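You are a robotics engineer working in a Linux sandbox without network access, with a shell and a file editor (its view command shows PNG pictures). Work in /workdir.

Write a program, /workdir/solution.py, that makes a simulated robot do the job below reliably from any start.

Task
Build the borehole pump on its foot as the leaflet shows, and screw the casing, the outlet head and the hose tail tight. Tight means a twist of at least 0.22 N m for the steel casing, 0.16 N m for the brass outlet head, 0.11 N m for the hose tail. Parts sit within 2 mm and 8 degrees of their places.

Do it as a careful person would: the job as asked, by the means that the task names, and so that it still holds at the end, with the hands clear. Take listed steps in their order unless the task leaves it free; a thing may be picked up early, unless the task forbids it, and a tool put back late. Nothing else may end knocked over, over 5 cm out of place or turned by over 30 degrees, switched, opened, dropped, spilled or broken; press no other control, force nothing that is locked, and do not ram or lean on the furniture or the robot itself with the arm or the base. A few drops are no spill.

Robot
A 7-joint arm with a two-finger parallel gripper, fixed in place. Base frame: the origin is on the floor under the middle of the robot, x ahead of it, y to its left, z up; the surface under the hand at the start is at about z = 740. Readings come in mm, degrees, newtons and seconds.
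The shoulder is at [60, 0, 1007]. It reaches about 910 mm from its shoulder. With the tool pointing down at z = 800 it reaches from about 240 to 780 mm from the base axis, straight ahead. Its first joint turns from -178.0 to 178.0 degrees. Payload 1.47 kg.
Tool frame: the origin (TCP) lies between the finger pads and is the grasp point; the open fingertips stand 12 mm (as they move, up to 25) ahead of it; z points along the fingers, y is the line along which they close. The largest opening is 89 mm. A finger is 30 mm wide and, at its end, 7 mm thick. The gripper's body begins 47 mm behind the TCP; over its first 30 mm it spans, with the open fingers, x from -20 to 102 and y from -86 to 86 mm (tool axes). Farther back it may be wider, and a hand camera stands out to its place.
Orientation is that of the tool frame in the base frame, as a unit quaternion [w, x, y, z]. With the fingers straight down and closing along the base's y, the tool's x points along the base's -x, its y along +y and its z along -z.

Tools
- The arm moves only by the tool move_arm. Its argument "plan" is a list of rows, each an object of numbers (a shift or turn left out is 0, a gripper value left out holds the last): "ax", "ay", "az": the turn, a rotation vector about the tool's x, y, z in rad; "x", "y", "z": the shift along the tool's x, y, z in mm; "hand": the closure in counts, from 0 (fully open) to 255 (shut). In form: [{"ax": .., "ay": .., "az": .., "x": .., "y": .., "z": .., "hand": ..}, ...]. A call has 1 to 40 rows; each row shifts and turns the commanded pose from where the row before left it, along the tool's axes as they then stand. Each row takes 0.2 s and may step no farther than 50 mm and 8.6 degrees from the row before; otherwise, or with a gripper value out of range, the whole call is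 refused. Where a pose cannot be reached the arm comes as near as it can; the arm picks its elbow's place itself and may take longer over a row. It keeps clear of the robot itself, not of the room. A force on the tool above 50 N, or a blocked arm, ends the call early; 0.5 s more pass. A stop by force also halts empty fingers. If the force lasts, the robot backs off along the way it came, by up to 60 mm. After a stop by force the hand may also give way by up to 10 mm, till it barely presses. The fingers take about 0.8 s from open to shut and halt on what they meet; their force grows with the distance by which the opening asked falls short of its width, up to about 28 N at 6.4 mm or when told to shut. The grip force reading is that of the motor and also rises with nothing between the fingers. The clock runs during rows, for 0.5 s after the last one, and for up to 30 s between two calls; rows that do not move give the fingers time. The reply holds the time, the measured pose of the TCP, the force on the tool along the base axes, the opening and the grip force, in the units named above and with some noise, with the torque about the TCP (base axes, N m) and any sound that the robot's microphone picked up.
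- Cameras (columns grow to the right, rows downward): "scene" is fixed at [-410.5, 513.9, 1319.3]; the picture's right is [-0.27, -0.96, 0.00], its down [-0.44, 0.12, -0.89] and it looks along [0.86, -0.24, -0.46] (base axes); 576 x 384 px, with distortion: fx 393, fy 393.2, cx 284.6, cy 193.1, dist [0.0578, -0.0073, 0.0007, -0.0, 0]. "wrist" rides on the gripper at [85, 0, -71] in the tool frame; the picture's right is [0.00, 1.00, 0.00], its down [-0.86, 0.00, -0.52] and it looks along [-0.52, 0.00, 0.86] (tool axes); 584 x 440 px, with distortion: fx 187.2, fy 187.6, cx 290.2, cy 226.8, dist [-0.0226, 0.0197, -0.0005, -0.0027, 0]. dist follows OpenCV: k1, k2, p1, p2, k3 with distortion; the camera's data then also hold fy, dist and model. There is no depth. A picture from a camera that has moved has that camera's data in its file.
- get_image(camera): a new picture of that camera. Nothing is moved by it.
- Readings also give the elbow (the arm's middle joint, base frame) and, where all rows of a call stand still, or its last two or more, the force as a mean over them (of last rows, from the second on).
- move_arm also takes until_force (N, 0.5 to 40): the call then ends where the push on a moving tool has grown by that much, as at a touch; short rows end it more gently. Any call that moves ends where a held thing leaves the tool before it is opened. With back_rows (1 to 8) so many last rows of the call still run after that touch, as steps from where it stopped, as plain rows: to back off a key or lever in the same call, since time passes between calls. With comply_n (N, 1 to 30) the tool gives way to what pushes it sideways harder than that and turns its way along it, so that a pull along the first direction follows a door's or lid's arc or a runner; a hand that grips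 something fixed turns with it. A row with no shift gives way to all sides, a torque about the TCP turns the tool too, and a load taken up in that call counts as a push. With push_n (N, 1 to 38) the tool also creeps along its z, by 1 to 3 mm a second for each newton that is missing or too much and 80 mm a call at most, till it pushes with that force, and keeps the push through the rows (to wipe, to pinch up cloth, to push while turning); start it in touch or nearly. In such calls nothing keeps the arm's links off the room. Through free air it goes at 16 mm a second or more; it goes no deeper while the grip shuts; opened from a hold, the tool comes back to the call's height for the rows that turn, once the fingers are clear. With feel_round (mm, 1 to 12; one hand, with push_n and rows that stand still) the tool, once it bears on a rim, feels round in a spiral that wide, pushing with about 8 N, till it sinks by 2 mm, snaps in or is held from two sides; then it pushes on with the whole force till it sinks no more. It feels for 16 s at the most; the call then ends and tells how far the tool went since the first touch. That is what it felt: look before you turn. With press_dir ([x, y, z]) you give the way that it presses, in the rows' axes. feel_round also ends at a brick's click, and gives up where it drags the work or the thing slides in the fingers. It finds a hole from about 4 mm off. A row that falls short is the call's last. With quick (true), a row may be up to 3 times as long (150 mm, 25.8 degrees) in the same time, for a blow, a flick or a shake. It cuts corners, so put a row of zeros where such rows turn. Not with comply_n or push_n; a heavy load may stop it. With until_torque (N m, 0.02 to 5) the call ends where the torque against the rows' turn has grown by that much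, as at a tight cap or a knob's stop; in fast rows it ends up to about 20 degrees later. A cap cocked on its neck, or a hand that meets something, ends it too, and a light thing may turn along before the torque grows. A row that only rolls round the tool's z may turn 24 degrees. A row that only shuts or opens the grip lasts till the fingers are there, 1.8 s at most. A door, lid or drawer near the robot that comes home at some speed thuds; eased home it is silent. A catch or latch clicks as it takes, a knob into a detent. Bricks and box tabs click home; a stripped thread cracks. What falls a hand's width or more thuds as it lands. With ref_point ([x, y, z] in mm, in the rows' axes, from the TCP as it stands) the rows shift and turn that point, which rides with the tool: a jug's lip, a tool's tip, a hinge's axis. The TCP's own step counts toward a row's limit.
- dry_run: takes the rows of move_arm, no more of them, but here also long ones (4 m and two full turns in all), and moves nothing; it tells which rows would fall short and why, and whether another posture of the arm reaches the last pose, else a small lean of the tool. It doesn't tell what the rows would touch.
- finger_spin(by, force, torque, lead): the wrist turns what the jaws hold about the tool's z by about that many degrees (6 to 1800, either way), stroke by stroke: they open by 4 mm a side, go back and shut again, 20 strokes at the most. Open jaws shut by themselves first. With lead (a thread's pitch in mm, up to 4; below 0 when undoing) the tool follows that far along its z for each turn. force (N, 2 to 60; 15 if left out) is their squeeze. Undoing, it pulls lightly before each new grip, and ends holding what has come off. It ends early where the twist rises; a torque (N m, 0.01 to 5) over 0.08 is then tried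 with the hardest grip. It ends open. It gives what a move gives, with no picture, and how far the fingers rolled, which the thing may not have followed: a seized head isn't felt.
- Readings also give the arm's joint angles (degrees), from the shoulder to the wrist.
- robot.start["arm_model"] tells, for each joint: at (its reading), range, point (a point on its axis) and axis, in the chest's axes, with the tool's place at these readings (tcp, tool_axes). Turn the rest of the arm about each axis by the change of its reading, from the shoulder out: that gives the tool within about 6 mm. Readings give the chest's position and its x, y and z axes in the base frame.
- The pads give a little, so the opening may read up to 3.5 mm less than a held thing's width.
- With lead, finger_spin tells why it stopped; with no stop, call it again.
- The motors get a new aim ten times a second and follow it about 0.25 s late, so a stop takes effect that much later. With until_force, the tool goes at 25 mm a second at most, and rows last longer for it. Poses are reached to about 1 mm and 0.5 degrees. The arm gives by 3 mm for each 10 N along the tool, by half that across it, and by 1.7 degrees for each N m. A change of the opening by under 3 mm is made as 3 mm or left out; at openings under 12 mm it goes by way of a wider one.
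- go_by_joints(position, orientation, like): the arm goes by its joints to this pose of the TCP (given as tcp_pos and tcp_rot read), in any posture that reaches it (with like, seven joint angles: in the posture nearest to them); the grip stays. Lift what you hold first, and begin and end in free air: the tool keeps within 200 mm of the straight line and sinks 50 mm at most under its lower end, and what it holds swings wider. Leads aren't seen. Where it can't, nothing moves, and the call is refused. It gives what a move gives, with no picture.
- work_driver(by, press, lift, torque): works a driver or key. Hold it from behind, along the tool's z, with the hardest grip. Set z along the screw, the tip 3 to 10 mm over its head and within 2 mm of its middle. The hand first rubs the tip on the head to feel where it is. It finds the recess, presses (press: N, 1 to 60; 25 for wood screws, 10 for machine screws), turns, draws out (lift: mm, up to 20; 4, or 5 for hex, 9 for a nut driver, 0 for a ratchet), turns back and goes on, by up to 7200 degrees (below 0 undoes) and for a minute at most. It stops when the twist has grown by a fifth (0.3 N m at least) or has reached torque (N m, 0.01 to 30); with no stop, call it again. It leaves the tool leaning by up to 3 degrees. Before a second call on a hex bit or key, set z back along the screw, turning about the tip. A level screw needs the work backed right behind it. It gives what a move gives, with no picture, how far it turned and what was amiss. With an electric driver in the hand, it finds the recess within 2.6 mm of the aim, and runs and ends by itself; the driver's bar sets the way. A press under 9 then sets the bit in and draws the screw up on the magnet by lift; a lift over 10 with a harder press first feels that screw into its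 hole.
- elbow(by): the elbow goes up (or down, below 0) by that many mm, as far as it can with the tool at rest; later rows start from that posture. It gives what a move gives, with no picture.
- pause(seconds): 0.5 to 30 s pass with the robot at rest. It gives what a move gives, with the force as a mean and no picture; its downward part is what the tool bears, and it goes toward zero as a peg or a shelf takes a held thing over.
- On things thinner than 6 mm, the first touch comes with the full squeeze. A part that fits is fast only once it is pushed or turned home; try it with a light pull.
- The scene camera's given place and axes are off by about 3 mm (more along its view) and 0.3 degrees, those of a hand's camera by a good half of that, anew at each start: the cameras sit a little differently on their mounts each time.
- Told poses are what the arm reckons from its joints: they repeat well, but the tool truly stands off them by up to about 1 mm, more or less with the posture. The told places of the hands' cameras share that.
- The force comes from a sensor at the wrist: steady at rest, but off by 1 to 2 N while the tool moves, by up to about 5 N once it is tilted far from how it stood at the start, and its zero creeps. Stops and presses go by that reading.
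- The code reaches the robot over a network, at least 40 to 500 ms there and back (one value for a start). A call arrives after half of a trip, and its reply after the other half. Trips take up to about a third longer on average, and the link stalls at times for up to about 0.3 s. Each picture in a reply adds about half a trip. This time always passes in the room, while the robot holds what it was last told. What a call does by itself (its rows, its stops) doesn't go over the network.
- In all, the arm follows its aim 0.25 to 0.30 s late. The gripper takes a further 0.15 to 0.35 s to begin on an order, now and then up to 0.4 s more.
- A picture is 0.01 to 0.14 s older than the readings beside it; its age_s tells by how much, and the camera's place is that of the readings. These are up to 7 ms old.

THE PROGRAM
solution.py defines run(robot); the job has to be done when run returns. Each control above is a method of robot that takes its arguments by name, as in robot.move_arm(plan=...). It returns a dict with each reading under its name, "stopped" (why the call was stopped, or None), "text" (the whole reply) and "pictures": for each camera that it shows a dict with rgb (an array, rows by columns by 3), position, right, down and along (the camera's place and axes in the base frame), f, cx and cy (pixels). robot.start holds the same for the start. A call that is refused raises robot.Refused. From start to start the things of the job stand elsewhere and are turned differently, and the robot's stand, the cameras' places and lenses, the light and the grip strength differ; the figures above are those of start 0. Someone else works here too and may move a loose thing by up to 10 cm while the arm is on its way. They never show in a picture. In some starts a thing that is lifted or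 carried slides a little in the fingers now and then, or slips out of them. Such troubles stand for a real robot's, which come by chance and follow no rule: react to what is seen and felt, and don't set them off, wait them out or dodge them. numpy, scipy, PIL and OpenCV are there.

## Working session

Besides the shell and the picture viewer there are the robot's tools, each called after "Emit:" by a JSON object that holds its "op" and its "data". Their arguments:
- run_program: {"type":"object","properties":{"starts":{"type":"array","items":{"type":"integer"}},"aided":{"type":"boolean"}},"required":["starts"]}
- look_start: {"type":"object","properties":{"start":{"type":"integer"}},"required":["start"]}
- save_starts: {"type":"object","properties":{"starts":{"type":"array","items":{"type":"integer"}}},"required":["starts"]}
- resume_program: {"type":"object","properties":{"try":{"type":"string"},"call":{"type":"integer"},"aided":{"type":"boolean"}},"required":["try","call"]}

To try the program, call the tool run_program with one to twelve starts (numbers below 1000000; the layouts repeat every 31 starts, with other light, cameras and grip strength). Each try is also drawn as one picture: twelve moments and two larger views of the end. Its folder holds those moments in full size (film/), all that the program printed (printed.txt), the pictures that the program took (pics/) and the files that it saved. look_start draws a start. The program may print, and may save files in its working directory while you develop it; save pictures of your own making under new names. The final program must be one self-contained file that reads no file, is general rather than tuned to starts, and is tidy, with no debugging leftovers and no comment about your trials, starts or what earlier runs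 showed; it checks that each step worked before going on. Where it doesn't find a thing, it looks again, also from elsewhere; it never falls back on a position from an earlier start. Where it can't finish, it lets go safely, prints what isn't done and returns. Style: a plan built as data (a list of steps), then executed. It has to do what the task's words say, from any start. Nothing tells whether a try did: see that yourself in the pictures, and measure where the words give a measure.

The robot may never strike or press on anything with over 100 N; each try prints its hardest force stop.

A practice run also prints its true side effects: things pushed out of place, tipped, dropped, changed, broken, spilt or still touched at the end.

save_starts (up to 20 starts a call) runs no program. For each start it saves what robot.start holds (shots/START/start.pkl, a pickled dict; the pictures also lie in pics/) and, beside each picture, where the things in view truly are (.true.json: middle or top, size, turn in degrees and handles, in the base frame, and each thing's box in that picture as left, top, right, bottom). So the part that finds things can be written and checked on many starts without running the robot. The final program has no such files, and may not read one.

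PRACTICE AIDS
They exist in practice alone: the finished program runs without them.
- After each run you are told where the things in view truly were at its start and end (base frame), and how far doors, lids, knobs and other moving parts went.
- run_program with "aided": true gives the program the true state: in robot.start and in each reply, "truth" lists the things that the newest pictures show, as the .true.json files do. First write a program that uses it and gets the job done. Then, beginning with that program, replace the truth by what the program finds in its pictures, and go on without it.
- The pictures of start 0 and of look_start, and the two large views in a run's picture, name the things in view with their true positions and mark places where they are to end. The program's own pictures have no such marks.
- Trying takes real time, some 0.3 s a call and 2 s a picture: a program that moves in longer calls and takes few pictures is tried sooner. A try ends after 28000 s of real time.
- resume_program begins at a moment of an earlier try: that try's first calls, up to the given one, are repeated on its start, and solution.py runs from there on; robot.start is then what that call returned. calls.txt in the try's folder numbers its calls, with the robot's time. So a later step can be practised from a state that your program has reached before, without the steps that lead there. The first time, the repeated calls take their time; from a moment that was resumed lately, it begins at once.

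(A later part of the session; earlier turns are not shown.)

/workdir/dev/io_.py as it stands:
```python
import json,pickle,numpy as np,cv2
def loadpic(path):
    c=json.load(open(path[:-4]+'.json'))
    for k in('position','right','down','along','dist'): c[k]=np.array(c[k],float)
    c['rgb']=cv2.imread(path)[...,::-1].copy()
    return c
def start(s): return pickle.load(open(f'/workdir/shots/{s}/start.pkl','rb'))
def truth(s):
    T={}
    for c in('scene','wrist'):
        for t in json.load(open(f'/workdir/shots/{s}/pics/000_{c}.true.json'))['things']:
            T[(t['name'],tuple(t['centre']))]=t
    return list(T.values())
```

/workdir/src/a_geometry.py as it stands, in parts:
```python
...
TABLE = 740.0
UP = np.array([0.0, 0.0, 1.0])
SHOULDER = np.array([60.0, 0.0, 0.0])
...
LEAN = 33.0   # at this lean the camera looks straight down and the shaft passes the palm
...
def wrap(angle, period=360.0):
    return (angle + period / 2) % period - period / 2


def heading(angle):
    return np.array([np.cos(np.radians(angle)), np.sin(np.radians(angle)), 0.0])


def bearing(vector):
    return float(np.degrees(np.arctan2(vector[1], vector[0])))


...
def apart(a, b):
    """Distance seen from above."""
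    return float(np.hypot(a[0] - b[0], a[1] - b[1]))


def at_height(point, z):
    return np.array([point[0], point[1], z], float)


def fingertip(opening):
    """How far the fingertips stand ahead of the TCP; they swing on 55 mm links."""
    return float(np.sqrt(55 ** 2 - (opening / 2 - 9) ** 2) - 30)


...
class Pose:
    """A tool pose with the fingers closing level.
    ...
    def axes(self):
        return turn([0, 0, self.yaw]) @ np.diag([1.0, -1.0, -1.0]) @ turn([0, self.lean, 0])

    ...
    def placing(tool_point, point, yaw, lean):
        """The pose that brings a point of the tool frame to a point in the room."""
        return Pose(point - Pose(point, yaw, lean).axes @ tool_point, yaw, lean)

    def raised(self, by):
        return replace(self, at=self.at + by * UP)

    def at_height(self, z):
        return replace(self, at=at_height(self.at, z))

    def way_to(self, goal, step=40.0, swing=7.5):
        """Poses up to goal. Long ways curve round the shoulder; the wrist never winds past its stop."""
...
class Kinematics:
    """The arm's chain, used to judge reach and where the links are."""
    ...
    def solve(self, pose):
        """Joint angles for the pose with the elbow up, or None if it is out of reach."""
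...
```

View /workdir/start0/pics/000_scene.png

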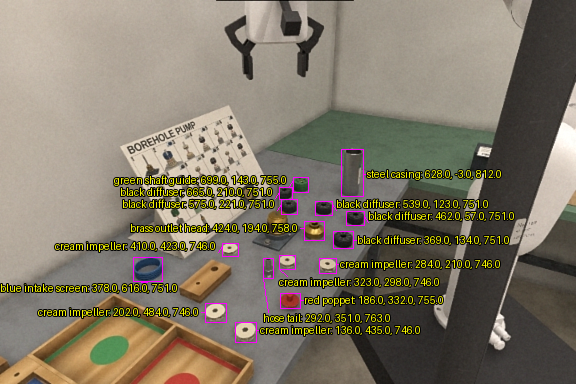

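View /workdir/tmp/leaf.png

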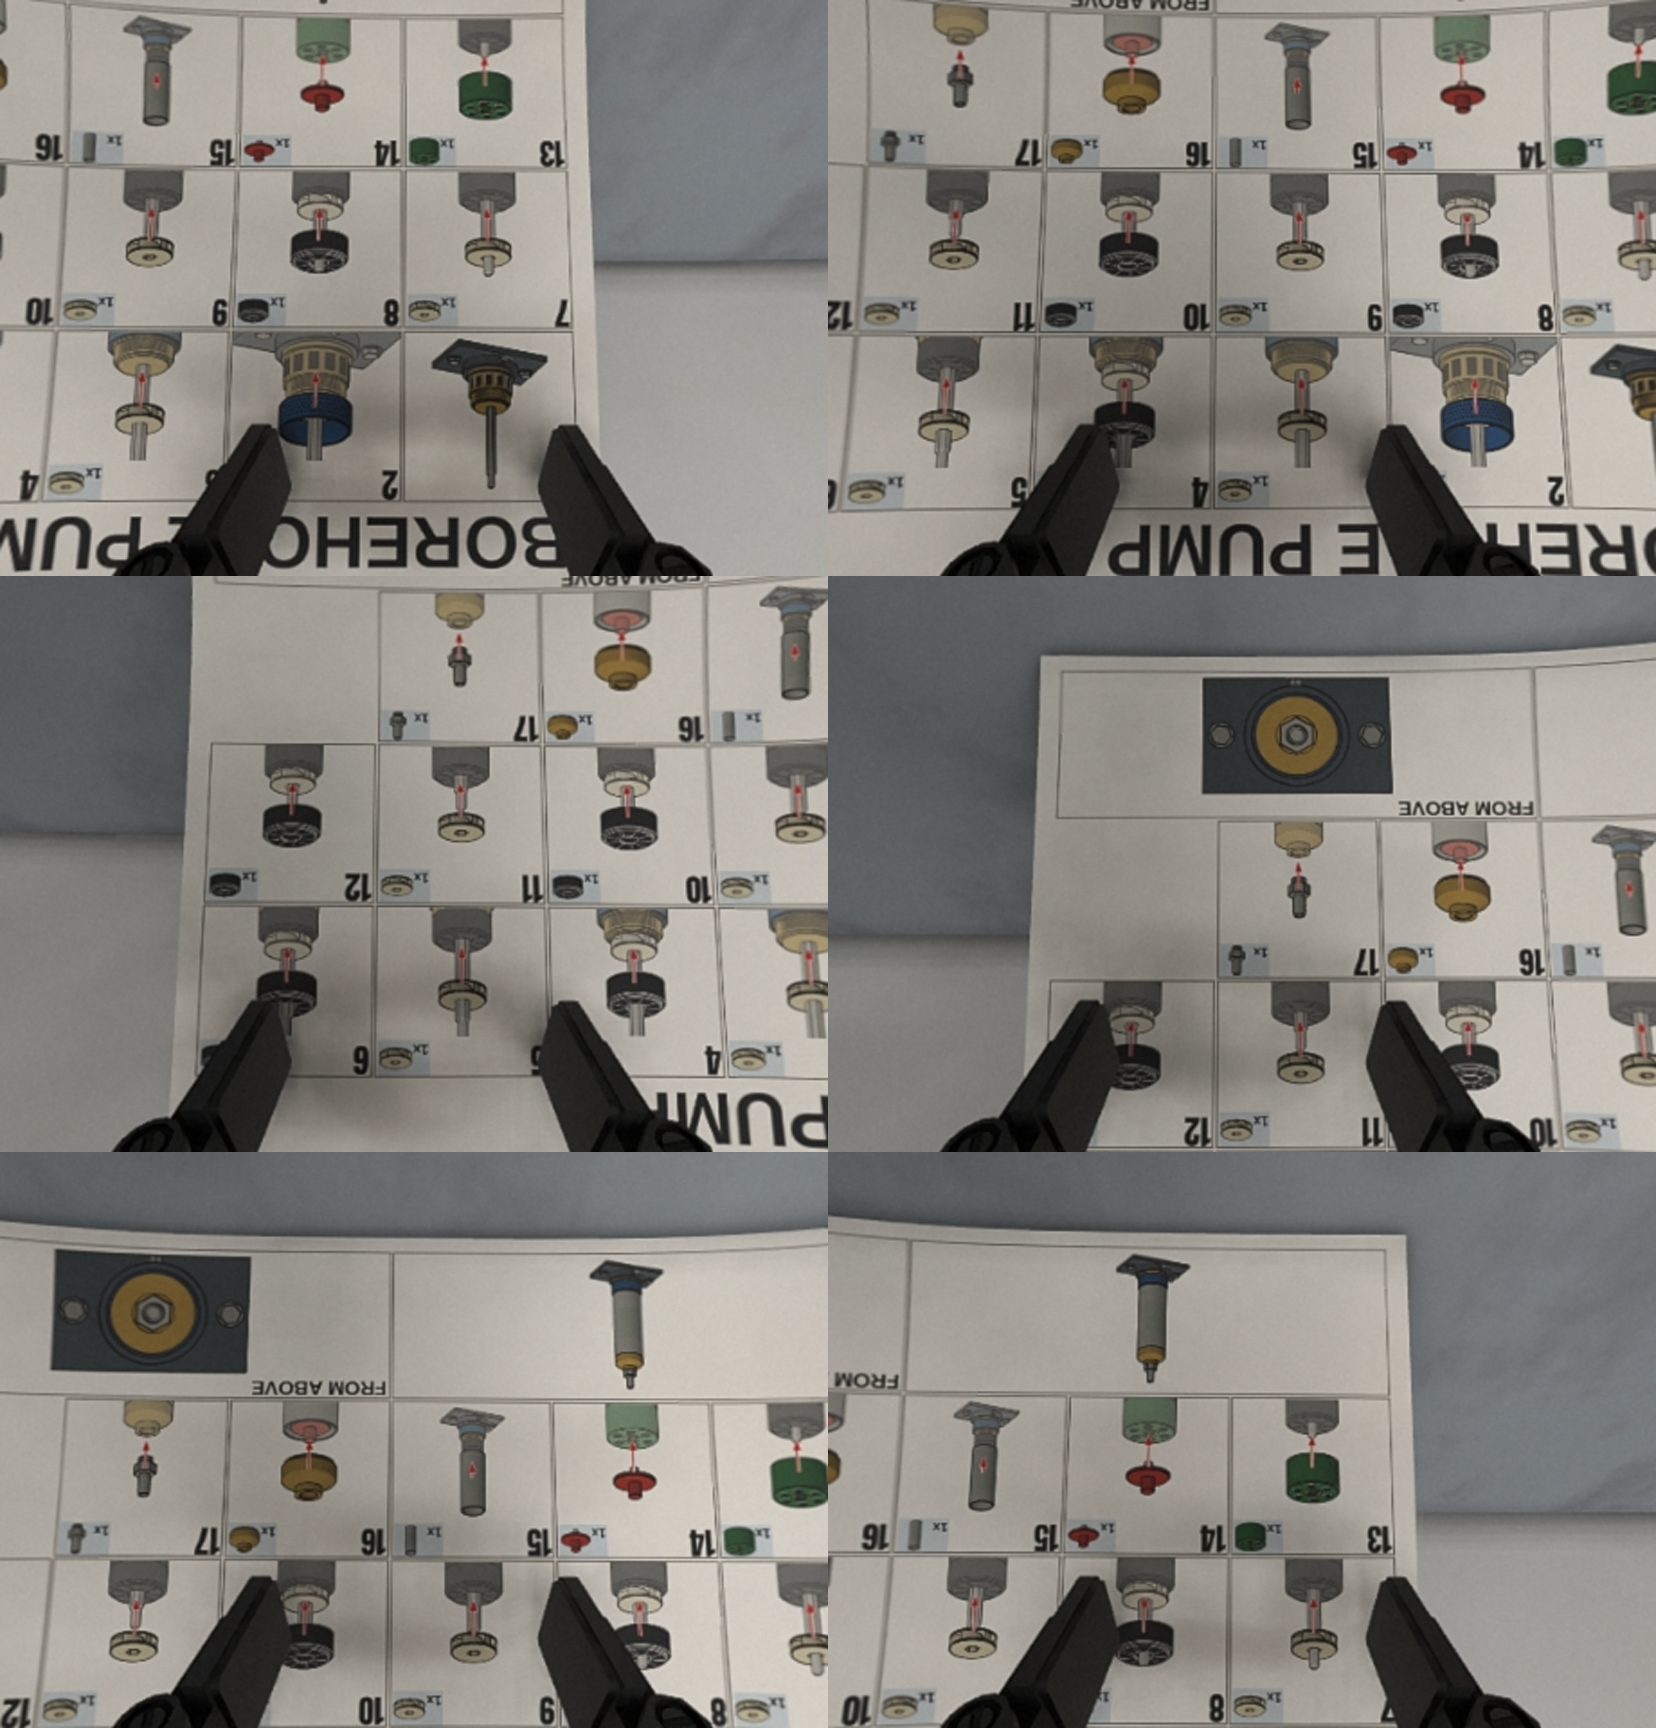

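```bash
cd /workdir && cat dev/armx.py; ls runs/007_start1 runs/007_start1/pics | head -50; cat runs/007_start1/printed.txt | head -40
```

```text
Z = np.array([0, 0, 1.])
def tool(yaw, tilt=0):
    "camera side towards yaw; tilt>0 swings the fingers towards yaw (camera on top)"
    return down(yaw) @ Rot.from_euler('y', tilt, degrees=True).as_matrix()

class A:
    def __init__(s, robot):
        s.robot = robot; s.r = robot.start; s.c = pose_of(s.r)
        s.K = Kin(robot.start) if 'arm_model' in robot.start else None
    def rep(s, tag):
        p, R = pose_of(s.r); pc, Rc = s.c
        print(tag, s.r['t'], p, 'err', np.round(p - pc, 1), np.round(np.degrees(Rot.from_matrix(R @ Rc.T).as_rotvec()), 1), s.r['stopped'], 'F', s.r['force'], s.r['wrist_torque'], 'o', s.r['opening'], s.r['finger_force'], {k: v for k, v in s.r.items() if k[:6] not in ('joints','mean f') and k not in ('stopped', 'text', 't', 'tcp_pos', 'tcp_rot', 'force', 'wrist_torque', 'opening', 'finger_force', 'joint angles', 'elbow', 'chest position', 'chest axes', 'pictures', 'truth')})
    def go(s, p, R=None, step=45, **k):
        p0, R0 = s.c; p = np.array(p, float); R = R0 if R is None else R
        s.r = s.robot.move_arm(plan=rows_to(p0, R0, p, R, step), **k); s.c = (p, R); s.rep('go')
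        if s.r['stopped']: s.c = (pose_of(s.r)[0], R)
    def trim(s, p, R=None):
        R = s.c[1] if R is None else R
        s.c = pose_of(s.r); s.go(p, R)
    def jump(s, p, R):
        p = np.array(p, float); q, e = s.K.ik(p, R)
        s.r = s.robot.go_by_joints(position=list(map(float, p)), orientation=quat(R), like=list(map(float, q))); s.c = (p, R); s.rep('jump %s' % np.round(q))
    def hand(s, h, n=1):
        s.r = s.robot.move_arm(plan=[dict(hand=h)] * n); s.rep('hand %d' % h)
    def shot(s, c='wrist'):
        r = s.robot.get_image(camera=c); s.truth = r.get('truth'); return r['pictures'][c]
runs/007_start1:
calls.txt
film
film.png
pics
printed.txt
solution.py

runs/007_start1/pics:
000_scene.json
000_scene.png
000_wrist.json
000_wrist.png
003_wrist.json
003_wrist.png
010_wrist.json
010_wrist.png
013_wrist.json
013_wrist.png
016_wrist.json
016_wrist.png
018_wrist.json
018_wrist.png
024_wrist.json
024_wrist.png
033_wrist.json
033_wrist.png
035_wrist.json
035_wrist.png
037_wrist.json
037_wrist.png
042_wrist.json
042_wrist.png
045_wrist.json
045_wrist.png
048_wrist.json
048_wrist.png
050_wrist.json
050_wrist.png
056_wrist.json
056_wrist.png
059_wrist.json
059_wrist.png
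062_wrist.json
062_wrist.png
064_wrist.json
064_wrist.png
069_wrist.json
069_wrist.png
072_wrist.json
jump [  6. -30.  -0. 153.  -8.  25.  12.] 3.7 [ 483.5   40.5 1000. ] err [-0.1  0.2  0. ] [ 0.1 -0.2  0.1] None F [-0.2, 0.3, 0.3] [-0.02, 0.0, -0.02] o 88.8 0.0 {}
go 5.0 [487.   40.1 903.8] err [-0.  -0.2 -0.4] [-0.1 -0.2  0.2] None F [0.2, -0.1, 0.8] [0.02, 0.08, 0.01] o 88.8 0.1 {}
go 6.4 [ 483.1   40.2 1000. ] err [-0.5 -0.1  0. ] [ 0.  -0.1  0.3] None F [0.2, -0.2, -0.1] [0.02, 0.03, 0.02] o 88.8 0.1 {}
screen
jump [-12.   4.  -0. 114.  38.  51. -83.] 9.1 [ 612.   -24.  1000.7] err [0.5 0.2 0.7] [-0.  0. -0.] None F [0.0, 0.1, 0.0] [-0.01, 0.0, 0.0] o 88.8 0.1 {}
hand 32 10.3 [ 611.9  -23.9 1000.4] err [0.4 0.3 0.4] [-0.2  0.1 -0. ] None F [0.1, 0.1, 0.1] [-0.01, 0.01, 0.01] o 78.1 0.1 {}
go 12.0 [611.9 -24.7 815.6] err [ 0.4 -0.5  0.3] [-0.1 -0.1 -0.1] None F [0.3, 0.1, 0.3] [-0.02, 0.03, 0.01] o 78.1 0.0 {}
go 13.1 [611.1 -24.  785. ] err [-0.4  0.2 -0.3] [-0.1  0.1 -0. ] None F [0.0, 0.2, -0.2] [0.01, -0.01, -0.01] o 78.1 0.0 {}
go 14.2 [611.4 -23.9 775.6] err [-0.1  0.3  0.3] [-0.  0. -0.] None F [0.0, 0.1, 0.2] [-0.02, 0.0, 0.0] o 78.1 0.1 {}
hand 255 16.1 [611.3 -24.  775.6] err [-0.2  0.2  0.3] [-0.  0. -0.] None F [0.2, 0.3, 0.3] [-0.05, 0.04, 0.0] o 59.6 27.8 {}
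go 17.3 [611.8 -24.5 815.1] err [ 0.3 -0.3 -0.2] [-0.  0. -0.] None F [-0.1, 0.2, 0.2] [-0.03, 0.01, 0.0] o 59.6 14.4 {}
go 19.1 [610.5 -24.1 999.4] err [-1.   0.1 -0.6] [-0.1  0.2 -0.1] None F [0.1, 0.8, 0.1] [-0.11, 0.02, -0.03] o 59.6 27.1 {}
jump [  6. -23.   0. 148.  -8.  23.  12.] 21.9 [ 513.9   40.6 1000.5] err [-0.3  0.3  0.5] [ 0.   0.  -0.1] None F [-0.1, 0.4, 0.1] [-0.03, -0.01, -0.01] o 59.6 27.7 {}
go 22.9 [513.5  40.5 952.8] err [-0.7  0.2 -0.5] [ 0.   0.1 -0.1] None F [-0.2, 0.2, 0.0] [-0.02, -0.01, -0.02] o 59.6 27.2 {}
go 23.8 [515.   39.9 953.2] err [ 0.8 -0.4 -0.1] [ 0.   0.1 -0.1] None F [0.0, 0.3, 0.0] [-0.03, 0.01, -0.01] o 59.6 27.7 {}
go 25.3 [515.   40.2 935.6] err [ 0.8 -0.1  0.3] [ 0.   0.1 -0.1] None F [-0.3, 0.0, -0.2] [0.0, -0.03, 0.02] o 59.6 27.8 {}
bottom at 900.3368846342806
go 26.6 [514.7  40.3 920.3] err [0.5 0.  0. ] [ 0.   0.1 -0.1] None F [-0.2, 0.3, 0.0] [-0.02, -0.02, -0.02] o 59.6 27.8 {}
bottom at 885.0368846342806
go 28.2 [515.   40.1 895.1] err [ 0.8 -0.2 -0.2] [ 0.   0.1 -0.1] None F [-0.1, 0.6, 0.0] [-0.07, 0.01, -0.04] o 59.6 27.7 {}
bottom at 859.8368846342806
go 30.3 [514.7  39.8 865.8] err [ 0.5 -0.5  0.5] [ 0.   0.2 -0.1] None F [0.1, 0.4, -0.2] [-0.04, 0.01, -0.03] o 59.6 27.9 {}
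bottom at 830.5368846342806
go 31.7 [515.7  39.9 845.2] err [ 1.5 -0.4 -0.1] [ 0.1  0.1 -0.1] None F [-0.5, 0.6, -0.1] [-0.05, -0.04, -0.03] o 59.6 27.7 {}
bottom at 809.9368846342807
go 34.4 [514.7  39.9 804.3] err [ 0.5 -0.4  4. ] [ 0.1  0.1 -0.1] stopped in row 1: the force on the tool changed by as much as was asked; the commanded pose now lies on the row's line, as far along as the tool got F [-0.8, 0.2, -0.3] [-0.02, -0.02, -0.01] o 59.6 27.6 {'stopped in row 1': "the force on the tool changed by as much as was asked; the commanded pose now lies on the row's line, as far along as the tool got"}
bottom at 769.0368846342806
hand 43 36.0 [514.8  39.9 804.4] err [0.1 0.  0.1] [ 0.1  0.1 -0.1] None F [-0.2, 0.4, 0.2] [-0.04, -0.01, -0.02] o 73.6 0.0 {}
go 38.4 [514.   40.8 999.7] err [-0.2  0.5 -0.3] [-0.   0.   0.1] None F [0.4, 0.3, -0.2] [-0.03, 0.05, -0.02] o 73.6 0.1 {}
[{'name': 'blue intake screen', 'centre': [520.0, 40.0, 779.0], 'size': [60.0, 59.0, 22.0], 'yaw': 131.0, 'tilt': 0, 'foot_top_z': [768.0, 790.0]}]
imp
jump [ 37. -20.  -0. 141. -37.  43.  73.] 40.6 [ 451.2  206.9 1000.5] err [-0.2 -0.1  0.5] [-0.2  0.1  0.2] None F [-0.3, 0.4, 0.4] [-0.04, 0.01, -0.03] o 73.6 0.1 {}
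hand 92 41.9 [ 451.2  207.1 1000. ] err [-0.2  0.1  0. ] [-0.1  0.1  0.2] None F [0.1, 0.4, 0.4] [-0.04, 0.05, -0.04] o 57.0 0.1 {}
go 43.5 [451.5 206.9 809.8] err [ 0.1 -0.1 -0.3] [-0.1  0.1  0.2] None F [-0.2, 0.5, 0.3] [-0.04, -0.01, -0.03] o 57.0 0.0 {}
go 44.6 [452.4 207.6 780.4] err [1.  0.6 0.3] [-0.1  0.1  0.2] None F [-0.3, -0.2, 0.0] [0.03, -0.04, 0.03] o 57.0 0.0 {}
go 45.6 [451.5 207.1 770.3] err [0.1 0.1 0.2] [-0.1  0.1  0.2] None F [-0.1, 0.3, 0.2] [-0.02, 0.0, -0.02] o 57.0 0.2 {}
hand 255 47.6 [451.6 207.2 770.4] err [0.2 0.2 0.3] [-0.1 -0.   0.2] None F [-0.4, -0.3, 3.0] [-0.01, 0.08, -0.01] o 38.9 27.8 {}
go 48.6 [451.1 206.6 809.1] err [-0.3 -0.4 -1. ] [-0.1  0.1  0.2] None F [-0.5, 0.8, 0.1] [-0.1, -0.04, -0.06] o 38.9 27.8 {}
go 50.6 [ 451.6  206.8 1001.1] err [ 0.2 -0.2  1.1] [-0.   0.1 -0.1] None F [0.0, 0.2, -0.1] [-0.02, 0.02, -0.01] o 38.9 28.0 {}
jump [  6. -23.   0. 148.  -8.  23.  12.] 52.6 [514.6  40.2 999.9] err [-0.4 -0.1 -0.1] [0.1 0.  0.1] None F [0.0, 0.6, -0.1] [-0.06, 0.0, -0.05] o 38.9 27.7 {}
```

```bash
cd /workdir && cat > dev/arm0.py <<'EOF'

class Arm:
    def __init__(self, robot):
        self.robot, self.reading = robot, robot.start
        self.kinematics = Kinematics(robot.start) if 'arm_model' in robot.start else Kinematics(MODEL)
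        self.sync()
    def sync(self):
        w, x, y, z = self.reading['tcp_rot']; R = Rotation.from_quat([x, y, z, w]).as_matrix()
        yaw = bearing(R[:, 1]) + 90
        self.pose = Pose(np.array(self.reading['tcp_pos']), yaw, float(np.degrees(np.arctan2(R[:, 2] @ heading(yaw), -R[2, 2]))))
    def rep(self, tag):
        r = self.reading
        print(tag, r['t'], np.round(r['tcp_pos'], 1), 'err', np.round(r['tcp_pos'] - self.pose.at, 1), (r['stopped'] or '')[:70], 'F', r['force'], r['wrist_torque'], 'o', r['opening'], r['finger_force'])
    def jump(self, P):
        q = self.kinematics.solve(P); x, y, z, w = Rotation.from_matrix(P.axes).as_quat()
        self.reading = self.robot.go_by_joints(position=P.at.tolist(), orientation=[w, x, y, z], like=q.tolist()); self.pose = P
    def move(self, *goals, step=40, swing=7.5, **k):
        c = self.pose; rows = []
        for g in goals:
            for n in c.way_to(g, step, swing):
                d = c.axes.T @ (n.at - c.at); rv = cv2.Rodrigues(c.axes.T @ n.axes)[0].ravel()
                rows.append(dict(zip(('x', 'y', 'z', 'ax', 'ay', 'az'), np.r_[d, rv].tolist()))); c = n
        for i in range(0, len(rows), 40):
            self.reading = self.robot.move_arm(plan=rows[i:i + 40], **k)
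            if self.reading['stopped']:
                self.pose = c.at_height(self.reading['tcp_pos'][2]); return False
        self.pose = c; return True
    def opening(self, w):
        self.reading = self.robot.move_arm(plan=[dict(hand=float(np.clip((89.2 - w) / 0.351, 0, 255)))])
    def look(self, c='wrist'):
        r = self.robot.get_image(camera=c); self.truth = r.get('truth'); return r['pictures'][c]
EOF
python3 - <<'EOF'
import pickle,json
exec(open('/workdir/dev/io_.py').read())
d=start(1)
open('/workdir/dev/model1.py','w').write('MODEL=%r\nT1=%r\n'%({'arm_model':d['arm_model'],'chest position':d['chest position']},truth(1)))
for t in truth(1): print(t['name'],t['centre'],t['yaw'])
EOF
cat > dev/x1.py <<'EOF'
AX = np.array([519.65, 40.3, 0])
def near(name, p):
    return min((t for t in T1 if name in t['name']), key=lambda t: apart(t['centre'], p))
def run(robot):
    a = Arm(robot)
    imps = [t for t in T1 if 'impeller' in t['name']]; difs = [t for t in T1 if 'diffuser' in t['name']]
    uniq = lambda L: list({tuple(t['centre']): t for t in L}.values())
    imps, difs = uniq(imps), uniq(difs)
    seq = [(near('screen', AX), 60, -7, 14, 768)]
    for i in range(5): seq += [(imps[i], 39, -10, 4.5, 800), (difs[i], 49, -9, 9, 800)]
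    seq += [(near('guide', AX), 49, -7, 16, 880)]
    for t, w, gx, h, seat in seq:
        p = at_height(t['centre'], TABLE); az = bearing(p - SHOULDER); yaw = az + (0 if apart(p, SHOULDER) > 400 else 70 * np.sign(p[1]))
        if t['name'].endswith('guide') or p[0] > 600: yaw = az
        if 'impeller' in t['name']: yaw += wrap(t['yaw'] - 90 - yaw, 60)
        G = np.array([gx, 0, fingertip(w)]); P = Pose.placing(G, p + h * UP, yaw, LEAN)
        a.opening(w + 18); a.jump(P.at_height(1000)); a.move(P.raised(20)); a.move(P, until_force=8); a.opening(0); a.rep(t['name'])
        a.move(P.at_height(1000))
        Q = Pose.placing(G, at_height(AX, 917 + h), 0, LEAN)
        a.jump(Q.at_height(1000)); a.move(Q); a.look(); a.rep(' over')
        a.move(Q.at_height(Q.at[2] - 917 + seat - 5), until_force=5); a.rep(' down bottom %.1f' % (917 + a.reading['tcp_pos'][2] - Q.at[2]))
        a.opening(w + 14); a.move(Q.at_height(1000)); a.look()
        print('  ', [(u['name'][:9], u['foot_top_z'], u['yaw'], u['tilt']) for u in a.truth if apart(u['centre'], AX) < 15][-3:])
EOF
cat src/a_geometry.py dev/model1.py dev/arm0.py dev/x1.py > solution.py
```

```text
blue intake screen [615.0, -20.0, 751.0] -179.0
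cream impeller [632.0, 167.0, 746.0] 70.0
black diffuser [357.0, -69.0, 751.0] -123.0
cream impeller [383.0, 164.0, 746.0] 19.0
black diffuser [486.0, -127.0, 751.0] 7.0
cream impeller [456.0, 206.0, 746.0] 48.0
black diffuser [490.0, -208.0, 751.0] -136.0
cream impeller [638.0, 246.0, 746.0] 98.0
black diffuser [372.0, -262.0, 751.0] -165.0
cream impeller [375.0, 31.0, 746.0] -138.0
black diffuser [348.0, -158.0, 751.0] -70.0
green shaft guide [583.0, -229.0, 755.0] 51.0
red poppet [366.0, 238.0, 755.0] -14.0
steel casing [560.0, -327.0, 812.0] 4.0
brass outlet head [590.0, -105.0, 758.0] 65.0
hose tail [589.0, 375.0, 763.0] -6.0
```

Emit:
{"op": "run_program", "data": {"starts": [1], "aided": true}}

```text
start 1: the program ran to its end; ended at 247 s after 156 calls; force stops 0; side effects: none; picture: runs/009_start1/film.png
truly, at the start (base frame, mm): blue intake screen middle [615.0, -20.0, 751.0], turned -179.0 degrees; cream impeller middle [632.0, 167.0, 746.0], turned 70.0 degrees; black diffuser middle [357.0, -69.0, 751.0], turned -123.0 degrees; cream impeller middle [383.0, 164.0, 746.0], turned 19.0 degrees; black diffuser middle [486.0, -127.0, 751.0], turned 7.0 degrees; cream impeller middle [456.0, 206.0, 746.0], turned 48.0 degrees; black diffuser middle [490.0, -208.0, 751.0], turned -136.0 degrees; cream impeller middle [638.0, 246.0, 746.0], turned 98.0 degrees; black diffuser middle [372.0, -262.0, 751.0], turned -165.0 degrees; cream impeller middle [375.0, 31.0, 746.0], turned -138.0 degrees; black diffuser middle [348.0, -158.0, 751.0], turned -70.0 degrees; green shaft guide middle [583.0, -229.0, 755.0], turned 51.0 degrees; red poppet middle [366.0, 238.0, 755.0], turned -14.0 degrees; steel casing middle [560.0,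 -327.0, 812.0], turned 4.0 degrees; brass outlet head middle [590.0, -105.0, 758.0], turned 65.0 degrees; hose tail middle [589.0, 375.0, 763.0], turned -6.0 degrees
truly, at the end (base frame, mm): blue intake screen middle [520.0, 40.0, 779.0], turned -179.0 degrees; black diffuser middle [520.0, 40.0, 815.0], turned -37.0 degrees; cream impeller middle [520.0, 40.0, 832.0], turned -90.0 degrees; black diffuser middle [520.0, 33.0, 895.0], turned 8.0 degrees; cream impeller middle [450.0, 180.0, 745.0], turned -161.0 degrees; black diffuser middle [511.0, 181.0, 751.0], turned -110.0 degrees; cream impeller middle [452.0, 344.0, 746.0], turned -62.0 degrees; black diffuser middle [485.0, 133.0, 751.0], turned 149.0 degrees; cream impeller middle [513.0, 98.0, 759.0], turned -65.0 degrees; black diffuser middle [556.0, 202.0, 758.0], turned 73.0 degrees; green shaft guide middle [640.0, 264.0, 767.0], turned -165.0 degrees; red poppet middle [366.0, 238.0, 755.0], turned -14.0 degrees; steel casing middle [560.0, -327.0, 812.0], turned 4.0 degrees; brass outlet head middle [590.0, -105.0, 758.0], turned 65.0 degrees; hose tail middle [589.0, 375.0, 763.0], turned -6.0 degrees; leaflet middle [784.0, 40.0, 873.0], turned -90.0 degrees
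0.3, 3.5] [-0.02, -0.01, -0.01] o 38.5 27.6
 down bottom 919.1 172.9 [515.   40.7 949.2] err [0.  0.4 0. ] stopped in row 1: the force on the tool changed by as much as was aske F [-0.7, 0.2, 1.5] [-0.05, -0.04, -0.02] o 38.5 28.0
   [('black dif', [804.0, 826.0], -37.0, 0), ('cream imp', [826.0, 837.0], -90.0, 0), ('black dif', [867.0, 922.0], 6.0, 68)]
black diffuser 183.8 [ 368.4 -258.9  772.7] err [ 0.1 -0.  -0.3]  F [-0.5, 0.4, 0.2] [-0.04, -0.04, 0.02] o 48.1 27.9
 over 188.5 [514.9  39.7 949.6] err [ 0.1 -0.6 -0.4]  F [0.1, 0.4, -0.1] [-0.05, 0.01, -0.02] o 48.1 27.1
 down bottom 908.8 190.1 [515.2  40.7 941.8] err [0.4 0.4 0. ] stopped in row 1: the force on the tool changed by as much as was aske F [-0.3, 0.0, 0.5] [-0.06, -0.01, -0.03] o 48.1 27.8
   [('black dif', [804.0, 826.0], -37.0, 0), ('cream imp', [826.0, 837.0], -90.0, 0), ('black dif', [867.0, 922.0], 5.0, 68)]
cream impeller 202.2 [373.2  26.  769.7] err [-0.4 -0.6 -0.4]  F [-0.4, 0.2, 0.1] [-0.01, -0.05, -0.03] o 38.5 27.8
 over 208.2 [515.2  40.6 949. ] err [0.2 0.3 1.9]  F [0.2, 0.4, 2.8] [-0.02, -0.03, -0.01] o 38.5 27.9
 down bottom 918.9 209.4 [515.1  40.5 949. ] err [0.1 0.2 0. ] stopped in row 1: the force on the tool changed by as much as was aske F [0.2, 0.0, 1.2] [-0.02, 0.03, -0.01] o 38.5 27.6
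   [('black dif', [804.0, 826.0], -37.0, 0), ('cream imp', [826.0, 837.0], -90.0, 0), ('black dif', [867.0, 922.0], 5.0, 68)]
black diffuser 221.0 [ 348.6 -152.6  772.9] err [-0.1  0.6 -0.1]  F [-0.2, 0.0, 0.5] [0.04, -0.03, 0.03] o 48.8 27.5
 over 226.7 [514.6  40.4 949.9] err [-0.2  0.1 -0.1]  F [-0.2, 0.1, 0.3] [0.0, 0.02, 0.0] o 48.8 27.1
 down bottom 908.5 228.4 [515.4  40.2 941.5] err [ 0.6 -0.1  0. ] stopped in row 1: the force on the tool changed by as much as was aske F [-0.5, -0.5, 0.3] [0.01, -0.03, 0.01] o 48.5 28.0
   [('black dif', [804.0, 826.0], -37.0, 0), ('cream imp', [826.0, 837.0], -90.0, 0), ('black dif', [867.0, 921.0], 9.0, 68)]
green shaft guide 238.6 [ 576.7 -226.4  779. ] err [-0.3 -0.   0.1]  F [-0.5, 0.3, 0.4] [-0.03, -0.03, -0.01] o 48.5 27.4
 over 242.9 [513.5  40.2 955.6] err [ 0.4 -0.1 -0.3]  F [0.0, -0.1, -0.3] [0.02, 0.01, 0.01] o 48.5 27.7
 down bottom 916.2 244.2 [513.5  40.1 955.1] err [ 0.4 -0.2  0. ] stopped in row 1: the force on the tool changed by as much as was aske F [-0.4, -0.9, 0.7] [0.02, -0.01, 0.03] o 48.5 27.2
   [('black dif', [804.0, 826.0], -37.0, 0), ('cream imp', [826.0, 837.0], -90.0, 0), ('black dif', [866.0, 923.0], 8.0, 68)]
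```

```bash
cd /workdir && head -24 runs/009_start1/printed.txt | cut -c1-260; ls runs/009_start1/pics/*.png | head -30 | tr '\n' ' '
```

```text
blue intake screen 10.0 [609.  -20.1 775.3] err [-0.5 -0.3  0. ]  F [0.2, 0.1, 0.3] [0.0, 0.04, 0.01] o 59.2 28.0
 over 14.4 [513.8  40.2 951.8] err [-0.4 -0.1 -0.5]  F [0.2, 0.1, 0.4] [-0.01, 0.06, 0.0] o 59.2 28.0
 down bottom 768.1 21.6 [514.8  40.3 803.4] err [ 0.6 -0.   0. ] stopped in row 4: the force on the tool changed by as much as was aske F [-0.8, -0.1, 0.9] [0.0, -0.02, 0.0] o 59.2 27.7
   [('blue inta', [768.0, 790.0], -177.0, 0)]
cream impeller 34.0 [627.7 163.9 770.5] err [-0.7 -0.1  0.4]  F [-0.1, 0.4, 0.4] [-0.06, 0.02, -0.02] o 38.5 27.4
 over 38.8 [515.1  40.3 947.3] err [0.1 0.  0.2]  F [-0.1, 0.4, 0.0] [-0.04, -0.01, -0.02] o 38.5 27.6
 down bottom 896.1 40.9 [514.7  40.4 926.2] err [-0.3  0.1  0. ] stopped in row 1: the force on the tool changed by as much as was aske F [0.0, 0.4, -0.1] [-0.05, 0.0, -0.04] o 38.5 27.5
   [('blue inta', [768.0, 790.0], -177.0, 0), ('cream imp', [807.0, 818.0], 30.0, 0)]
black diffuser 52.6 [356.1 -64.5 773. ] err [-0.3 -0.3  0. ]  F [0.1, 0.5, 0.6] [-0.02, 0.03, -0.01] o 48.8 28.3
 over 58.1 [514.7  40.  950. ] err [-0.1 -0.3  0. ]  F [0.0, 0.6, 0.1] [-0.06, 0.03, -0.04] o 48.8 27.6
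 down bottom 804.0 63.9 [515.6  40.  837. ] err [ 0.8 -0.3  0. ] stopped in row 4: the force on the tool changed by as much as was aske F [-0.4, 0.3, 0.1] [-0.04, -0.03, -0.02] o 48.8 27.6
   [('blue inta', [768.0, 790.0], -177.0, 0), ('cream imp', [807.0, 818.0], 30.0, 0), ('black dif', [804.0, 826.0], -39.0, 0)]
cream impeller 77.3 [384.6 159.2 770.2] err [ 0.1 -0.4  0.1]  F [-0.2, 0.3, 0.5] [-0.07, -0.04, 0.0] o 38.5 27.6
 over 83.7 [514.6  40.7 947.3] err [-0.4  0.4  0.2]  F [-0.2, 0.1, -0.3] [-0.02, -0.02, -0.02] o 38.5 28.3
 down bottom 826.0 88.6 [515.4  40.4 856.1] err [0.4 0.1 0. ] stopped in row 4: the force on the tool changed by as much as was aske F [-0.3, 0.3, 0.1] [-0.04, -0.02, -0.03] o 38.5 27.5
   [('cream imp', [807.0, 818.0], 30.0, 0), ('black dif', [804.0, 826.0], -39.0, 0), ('cream imp', [826.0, 837.0], -90.0, 0)]
black diffuser 100.6 [ 480.9 -125.8  773.2] err [-0.4 -0.2  0.2]  F [-0.5, 0.6, 0.3] [-0.08, -0.04, -0.03] o 48.8 27.7
 over 106.3 [514.6  40.1 950. ] err [-0.2 -0.2  0. ]  F [-0.1, 0.3, 0.0] [-0.02, 0.0, -0.02] o 48.8 27.9
 down bottom 822.8 111.4 [515.3  39.9 855.8] err [ 0.5 -0.4  0. ] stopped in row 4: the force on the tool changed by as much as was aske F [0.0, -0.1, 0.1] [0.02, 0.03, 0.02] o 48.8 27.2
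   [('black dif', [804.0, 826.0], -39.0, 0), ('cream imp', [826.0, 837.0], -90.0, 0), ('black dif', [823.0, 845.0], 23.0, 0)]
cream impeller 123.6 [451.3 204.2 770.6] err [-0.3 -0.4  0.5]  F [-0.3, 0.2, 0.3] [-0.02, -0.02, -0.01] o 38.5 27.6
 over 128.3 [502.5  94.3 947.7] err [-12.5  54.    0.6]  F [-0.1, 0.4, 0.2] [-0.06, 0.01, -0.02] o 0.0 21.5
 down bottom 795.7 134.0 [502.2  95.7 825.8] err [-12.8  55.4   0.7]  F [0.1, 0.5, 0.3] [-0.06, 0.03, -0.02] o 0.0 22.0
   [('black dif', [804.0, 826.0], -37.0, 0), ('cream imp', [826.0, 837.0], -90.0, 0), ('black dif', [867.0, 922.0], 5.0, 68)]
runs/009_start1/pics/000_scene.png runs/009_start1/pics/000_wrist.png runs/009_start1/pics/011_wrist.png runs/009_start1/pics/016_wrist.png runs/009_start1/pics/027_wrist.png runs/009_start1/pics/032_wrist.png runs/009_start1/pics/044_wrist.png runs/009_start1/pics/049_wrist.png runs/009_start1/pics/061_wrist.png runs/009_start1/pics/066_wrist.png runs/009_start1/pics/078_wrist.png runs/009_start1/pics/083_wrist.png runs/009_start1/pics/094_wrist.png runs/009_start1/pics/099_wrist.png runs/009_start1/pics/110_wrist.png runs/009_start1/pics/115_wrist.png runs/009_start1/pics/125_wrist.png runs/009_start1/pics/129_wrist.png runs/009_start1/pics/140_wrist.png runs/009_start1/pics/144_wrist.png runs/009_start1/pics/154_wrist.png runs/009_start1/pics/159_wrist.png runs/009_start1/pics/169_wrist.png runs/009_start1/pics/173_wrist.png runs/009_start1/pics/183_wrist.png runs/009_start1/pics/188_wrist.png 
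```

```bash
cd /workdir && sed -n 20,36p runs/009_start1/calls.txt | cut -c1-150; sed -n 84,96p runs/009_start1/calls.txt | cut -c1-200; cat > dev/mont.py <<'EOF'
import sys,cv2,numpy as np
# usage: mont.py out x0 y0 x1 y1 scale cols files...
out=sys.argv[1]; x0,y0,x1,y1=map(int,sys.argv[2:6]); s=float(sys.argv[6]); n=int(sys.argv[7])
T=[]
for f in sys.argv[8:]:
    im=cv2.resize(cv2.imread(f)[y0:y1,x0:x1],None,fx=s,fy=s,interpolation=cv2.INTER_CUBIC if s>1 else cv2.INTER_AREA); cv2.putText(im,f.split('/')[-1][:3],(2,12),0,.45,(0,255,255)); T.append(im)
T+=[T[0]*0]*(-len(T)%n)
cv2.imwrite(out,np.vstack([np.hstack(T[i:i+n]) for i in range(0,len(T),n)]))
EOF
P=runs/009_start1/pics; python3 dev/mont.py tmp/a.png 220 170 360 330 3 3 $P/027_wrist.png $P/032_wrist.png $P/044_wrist.png $P/049_wrist.png $P/061_wrist.png $P/066_wrist.png
```

```text
20 37.8 s go_by_joints
21 38.8 s move_arm
22 39.0 s get_image
23 40.9 s move_arm
24 42.1 s move_arm
25 43.2 s move_arm
26 43.3 s get_image
27 44.6 s move_arm
28 47.3 s go_by_joints
29 49.1 s move_arm
30 50.6 s move_arm
31 52.6 s move_arm
32 54.4 s move_arm
33 57.1 s go_by_joints
34 58.1 s move_arm
35 58.2 s get_image
36 63.9 s move_arm
84 149.4 s move_arm
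85 151.6 s go_by_joints
86 153.4 s move_arm
87 153.5 s get_image
88 155.0 s move_arm
89 156.2 s move_arm
90 157.3 s move_arm
91 157.4 s get_image
92 158.7 s move_arm
93 161.0 s go_by_joints
94 163.6 s move_arm
95 165.1 s move_arm
96 167.1 s move_arm
```

View /workdir/tmp/a.png

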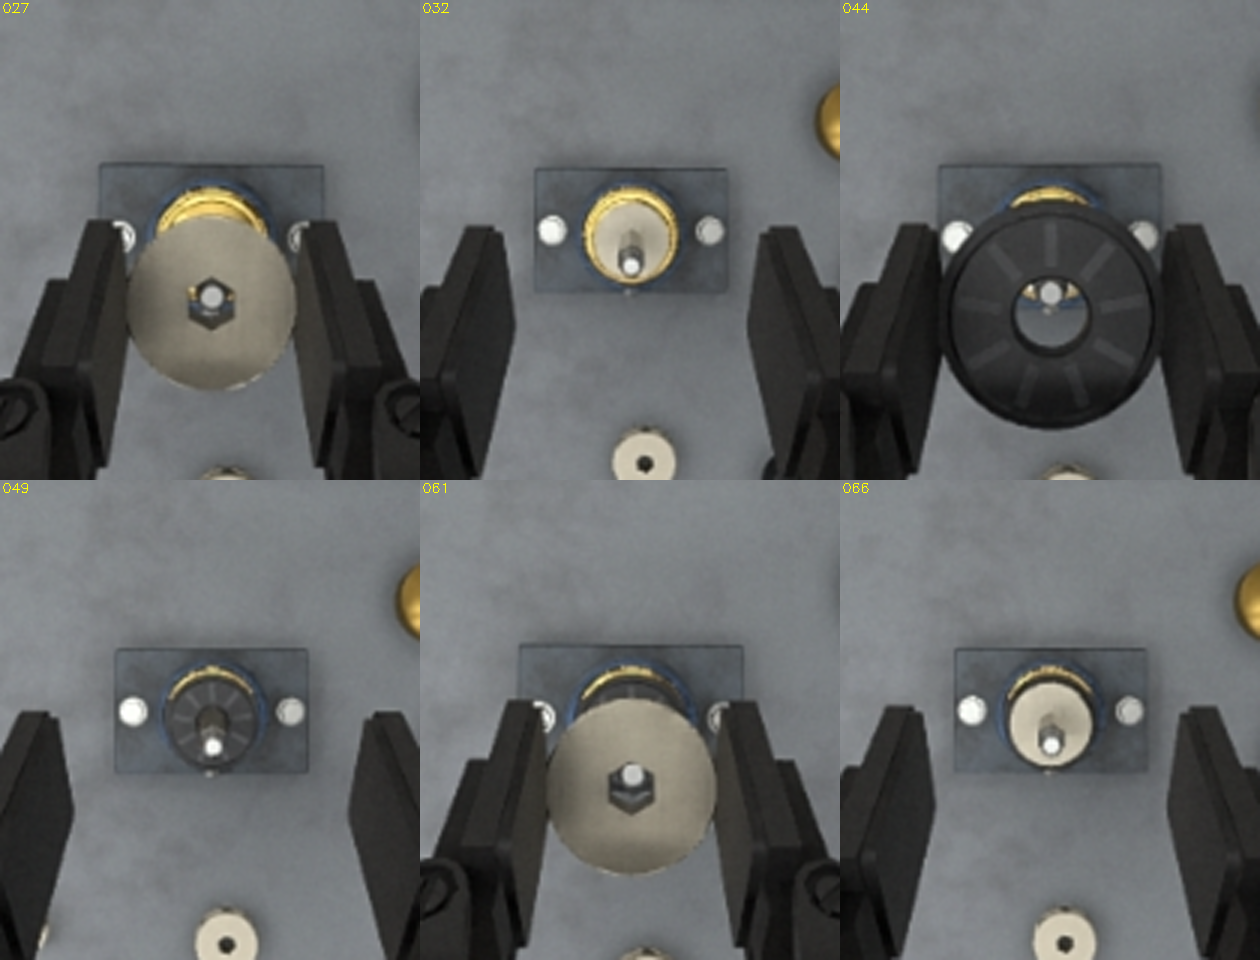

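```bash
cd /workdir && cat > dev/x2.py <<'EOF'
AX = np.array([519.65, 40.3, 0])
def run(robot):
    robot.start.update(robot.pause(seconds=0.5)) if 'tcp_pos' not in robot.start else None
    a = Arm(robot); w, gx, h = 39, -10, 4.5
    G = np.array([gx, 0, fingertip(w)]); Q = Pose.placing(G, at_height(AX, 917 + h), 0, LEAN); a.pose = Q
    def at(dx, dy, yaw, z): return Pose.placing(G, at_height(AX + [dx, dy, 0], z + h), yaw, LEAN)
    a.move(at(0, 0, 0, 899), until_force=5)
    for dx, dy, yaw in [(0,0,0),(-.5,0,0),(-1,0,0),(-1.5,0,0),(.5,0,0),(0,0,0),(-.5,.5,0),(-.5,-.5,0),(-.5,1,0),(-.5,-1,0),(-.5,0,3),(-.5,0,-3),(-.5,0,6),(-.5,0,-6),(-.5,0,10)]:
        P = at(dx, dy, yaw, 899); a.move(P); e = a.reading['tcp_pos'] - P.at
        a.move(at(dx, dy, yaw, 885), until_force=10, step=7); r = a.reading
        print(dx, dy, yaw, 'err', np.round(e, 1), '-> %.1f' % (917 + r['tcp_pos'][2] - Q.at[2]), np.round(r['tcp_pos'] - P.at, 1)[:2], r['force'], r['wrist_torque'], r['opening'])
        a.move(P)
    a.look()
EOF
cat src/a_geometry.py dev/model1.py dev/arm0.py dev/x2.py > solution.py
```

```text
(no output)
```

Emit:
{"op": "resume_program", "data": {"try": "runs/009_start1", "call": 21, "aided": true}}

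```text
start 1: the program ran to its end; ended at 88 s after 47 calls; force stops 0; side effects: bp impeller0 is still touched; picture: runs/010_start1/film.png
truly, at the start (base frame, mm): blue intake screen middle [615.0, -20.0, 751.0], turned -179.0 degrees; cream impeller middle [632.0, 167.0, 746.0], turned 70.0 degrees; black diffuser middle [357.0, -69.0, 751.0], turned -123.0 degrees; cream impeller middle [383.0, 164.0, 746.0], turned 19.0 degrees; black diffuser middle [486.0, -127.0, 751.0], turned 7.0 degrees; cream impeller middle [456.0, 206.0, 746.0], turned 48.0 degrees; black diffuser middle [490.0, -208.0, 751.0], turned -136.0 degrees; cream impeller middle [638.0, 246.0, 746.0], turned 98.0 degrees; black diffuser middle [372.0, -262.0, 751.0], turned -165.0 degrees; cream impeller middle [375.0, 31.0, 746.0], turned -138.0 degrees; black diffuser middle [348.0, -158.0, 751.0], turned -70.0 degrees; green shaft guide middle [583.0, -229.0, 755.0], turned 51.0 degrees; red poppet middle [366.0, 238.0, 755.0], turned -14.0 degrees; steel casing middle [560.0, -327.0, 812.0], turned 4.0 degrees; brass outlet head middle [590.0, -105.0, 758.0], turned 65.0 degrees; hose tail middle [589.0, 375.0, 763.0], turned -6.0 degrees
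truly, at the end (base frame, mm): blue intake screen middle [520.0, 40.0, 779.0], turned -177.0 degrees; cream impeller middle [520.0, 40.0, 904.0], turned 40.0 degrees; black diffuser middle [357.0, -69.0, 751.0], turned -123.0 degrees; cream impeller middle [383.0, 164.0, 746.0], turned 19.0 degrees; black diffuser middle [486.0, -127.0, 751.0], turned 7.0 degrees; cream impeller middle [456.0, 206.0, 746.0], turned 48.0 degrees; black diffuser middle [490.0, -208.0, 751.0], turned -136.0 degrees; cream impeller middle [638.0, 246.0, 746.0], turned 98.0 degrees; black diffuser middle [372.0, -262.0, 751.0], turned -165.0 degrees; cream impeller middle [375.0, 31.0, 746.0], turned -138.0 degrees; black diffuser middle [348.0, -158.0, 751.0], turned -70.0 degrees; green shaft guide middle [583.0, -229.0, 755.0], turned 51.0 degrees; red poppet middle [366.0, 238.0, 755.0], turned -14.0 degrees; steel casing middle [560.0, -327.0, 812.0], turned 4.0 degrees; brass outlet head middle [590.0, -105.0, 758.0], turned 65.0 degrees; hose tail middle [589.0, 375.0, 763.0], turned -6.0 degrees
0 0 0 err [-0.3 -0.4  0.2] -> 884.5 [-0.4 -0.2] [-0.3, 0.5, 0.2] [-0.05, -0.01, -0.03] 38.5
-0.5 0 0 err [ 0.5  0.1 -0.3] -> 885.1 [ 0.  -0.1] [-0.1, 0.2, 0.1] [-0.01, 0.01, -0.02] 38.5
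-1 0 0 err [0.3 0.1 0. ] -> 884.8 [0.3 0.4] [0.1, 0.3, 0.1] [-0.02, 0.03, -0.01] 38.5
-1.5 0 0 err [ 0.8  0.  -0.1] -> 884.5 [ 0.6 -0.1] [0.4, 0.5, -0.3] [-0.01, -0.07, -0.02] 38.5
0.5 0 0 err [ 0.  -0.4 -0.4] -> 884.4 [-0.7  0. ] [-3.4, 1.0, 1.2] [-0.05, 0.04, -0.04] 38.5
0 0 0 err [0.8 0.2 0. ] -> 895.3 [0.2 0. ] [-0.1, 0.1, 0.1] [-0.01, 0.01, 0.0] 38.5
-0.5 0.5 0 err [ 0.3 -0.4 -0.4] -> 885.0 [ 0.3 -0.5] [-0.5, 0.1, 0.0] [-0.01, -0.02, -0.01] 38.5
-0.5 -0.5 0 err [0.8 0.  0.3] -> 884.6 [0.  0.2] [-0.4, 0.8, 0.2] [-0.03, -0.03, -0.02] 38.5
-0.5 1 0 err [0.7 0.1 0.2] -> 884.7 [ 0.  -0.5] [-1.8, -2.6, 1.6] [-0.1, -0.05, -0.04] 38.5
-0.5 -1 0 err [0.3 0.  0. ] -> 885.2 [0.  0.7] [-2.2, 2.1, 1.4] [0.02, -0.02, 0.0] 38.5
-0.5 0 3 err [ 0.2  0.2 -0.8] -> 885.3 [ 0.1 -0.1] [-1.3, 0.2, 1.1] [-0.03, -0.06, -0.02] 38.5
-0.5 0 -3 err [ 0.3 -0.3  0. ] -> 884.3 [ 0.2 -0. ] [-0.2, 0.8, 0.4] [-0.05, -0.04, -0.04] 38.5
-0.5 0 6 err [-0.2 -0.2 -1.1] -> 892.3 [ 0.7 -0. ] [1.3, 0.5, -4.8] [0.0, -0.06, -0.03] 38.5
-0.5 0 -6 err [ 0.4 -0.1  2.5] -> 891.3 [0.7 0.2] [-4.7, -0.6, 6.5] [-0.02, 0.01, 0.04] 38.5
-0.5 0 10 err [ 0.6 -0.8  2.4] -> 895.1 [ 1.1 -0.1] [0.8, 0.4, 0.5] [-0.02, -0.02, -0.01] 38.5
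```

```bash
cd /workdir && cat > dev/x3.py <<'EOF'
AX = np.array([519.45, 40.3, 0])
def run(robot):
    robot.start.update(robot.pause(seconds=0.5)) if 'tcp_pos' not in robot.start else None
    a = Arm(robot)
    uniq = lambda n: list({tuple(t['centre']): t for t in T1 if n in t['name']}.values())
    imps, difs = uniq('impeller'), uniq('diffuser')
    seq = []
    for i in range(2, 5): seq += [(imps[i], 39, -10, 4.5, 807 + 19 * i), (difs[i], 49, -9, 9, 804 + 19 * i)]
    seq += [(uniq('guide')[0], 49, -7, 16, 899), (uniq('poppet')[0], 12.4, -11, 22, 915)]
    for t, w, gx, h, seat in seq:
      for attempt in range(3):
        p = at_height(t['centre'], TABLE); az = bearing(p - SHOULDER); yaw = az + (0 if apart(p, SHOULDER) > 400 else 70 * np.sign(p[1]))
        if 'impeller' in t['name']: yaw += wrap(t['yaw'] - 90 - yaw, 60)
        G = np.array([gx, 0, fingertip(w)]); P = Pose.placing(G, p + h * UP, yaw, LEAN)
        a.opening(w + 18); a.jump(P.at_height(1000)); a.move(P.raised(20)); a.move(P, until_force=8); a.opening(0); a.rep(t['name'])
        top = 917 if seat < 910 else 938
        Q = Pose.placing(G, at_height(AX, top + h), 0, LEAN)
        if a.move(P.at_height(1000)): a.jump(Q.at_height(1000))
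        if a.reading['opening'] < w - 5:
            print(a.reading['text']); a.sync(); a.opening(89); a.jump(P.at_height(1000)); a.look()
            t = min((u for u in a.truth if u['name'] == t['name'] and apart(u['centre'], AX) > 20), key=lambda u: apart(u['centre'], p)); print('now', t); continue
        a.move(Q); a.look()
        for dx in (0, -.6, .6, -1.2):
            a.move(Pose.placing(G, at_height(AX + [dx, 0, 0], seat - 4 + h), 0, LEAN), until_force=10); z = top + a.reading['tcp_pos'][2] - Q.at[2]; a.rep(' down bottom %.1f' % z)
            if z < seat + 2.5 or seat > 910: break
            a.move(a.pose.raised(3))
        a.opening(w + 14); a.move(Q.at_height(1000)); a.look()
        print('  ', [(u['name'][:9], u['foot_top_z'], u['yaw'], u['tilt']) for u in a.truth if apart(u['centre'], AX) < 15][-2:]); break
EOF
cat src/a_geometry.py dev/model1.py dev/arm0.py dev/x3.py > solution.py
```

```text
(no output)
```

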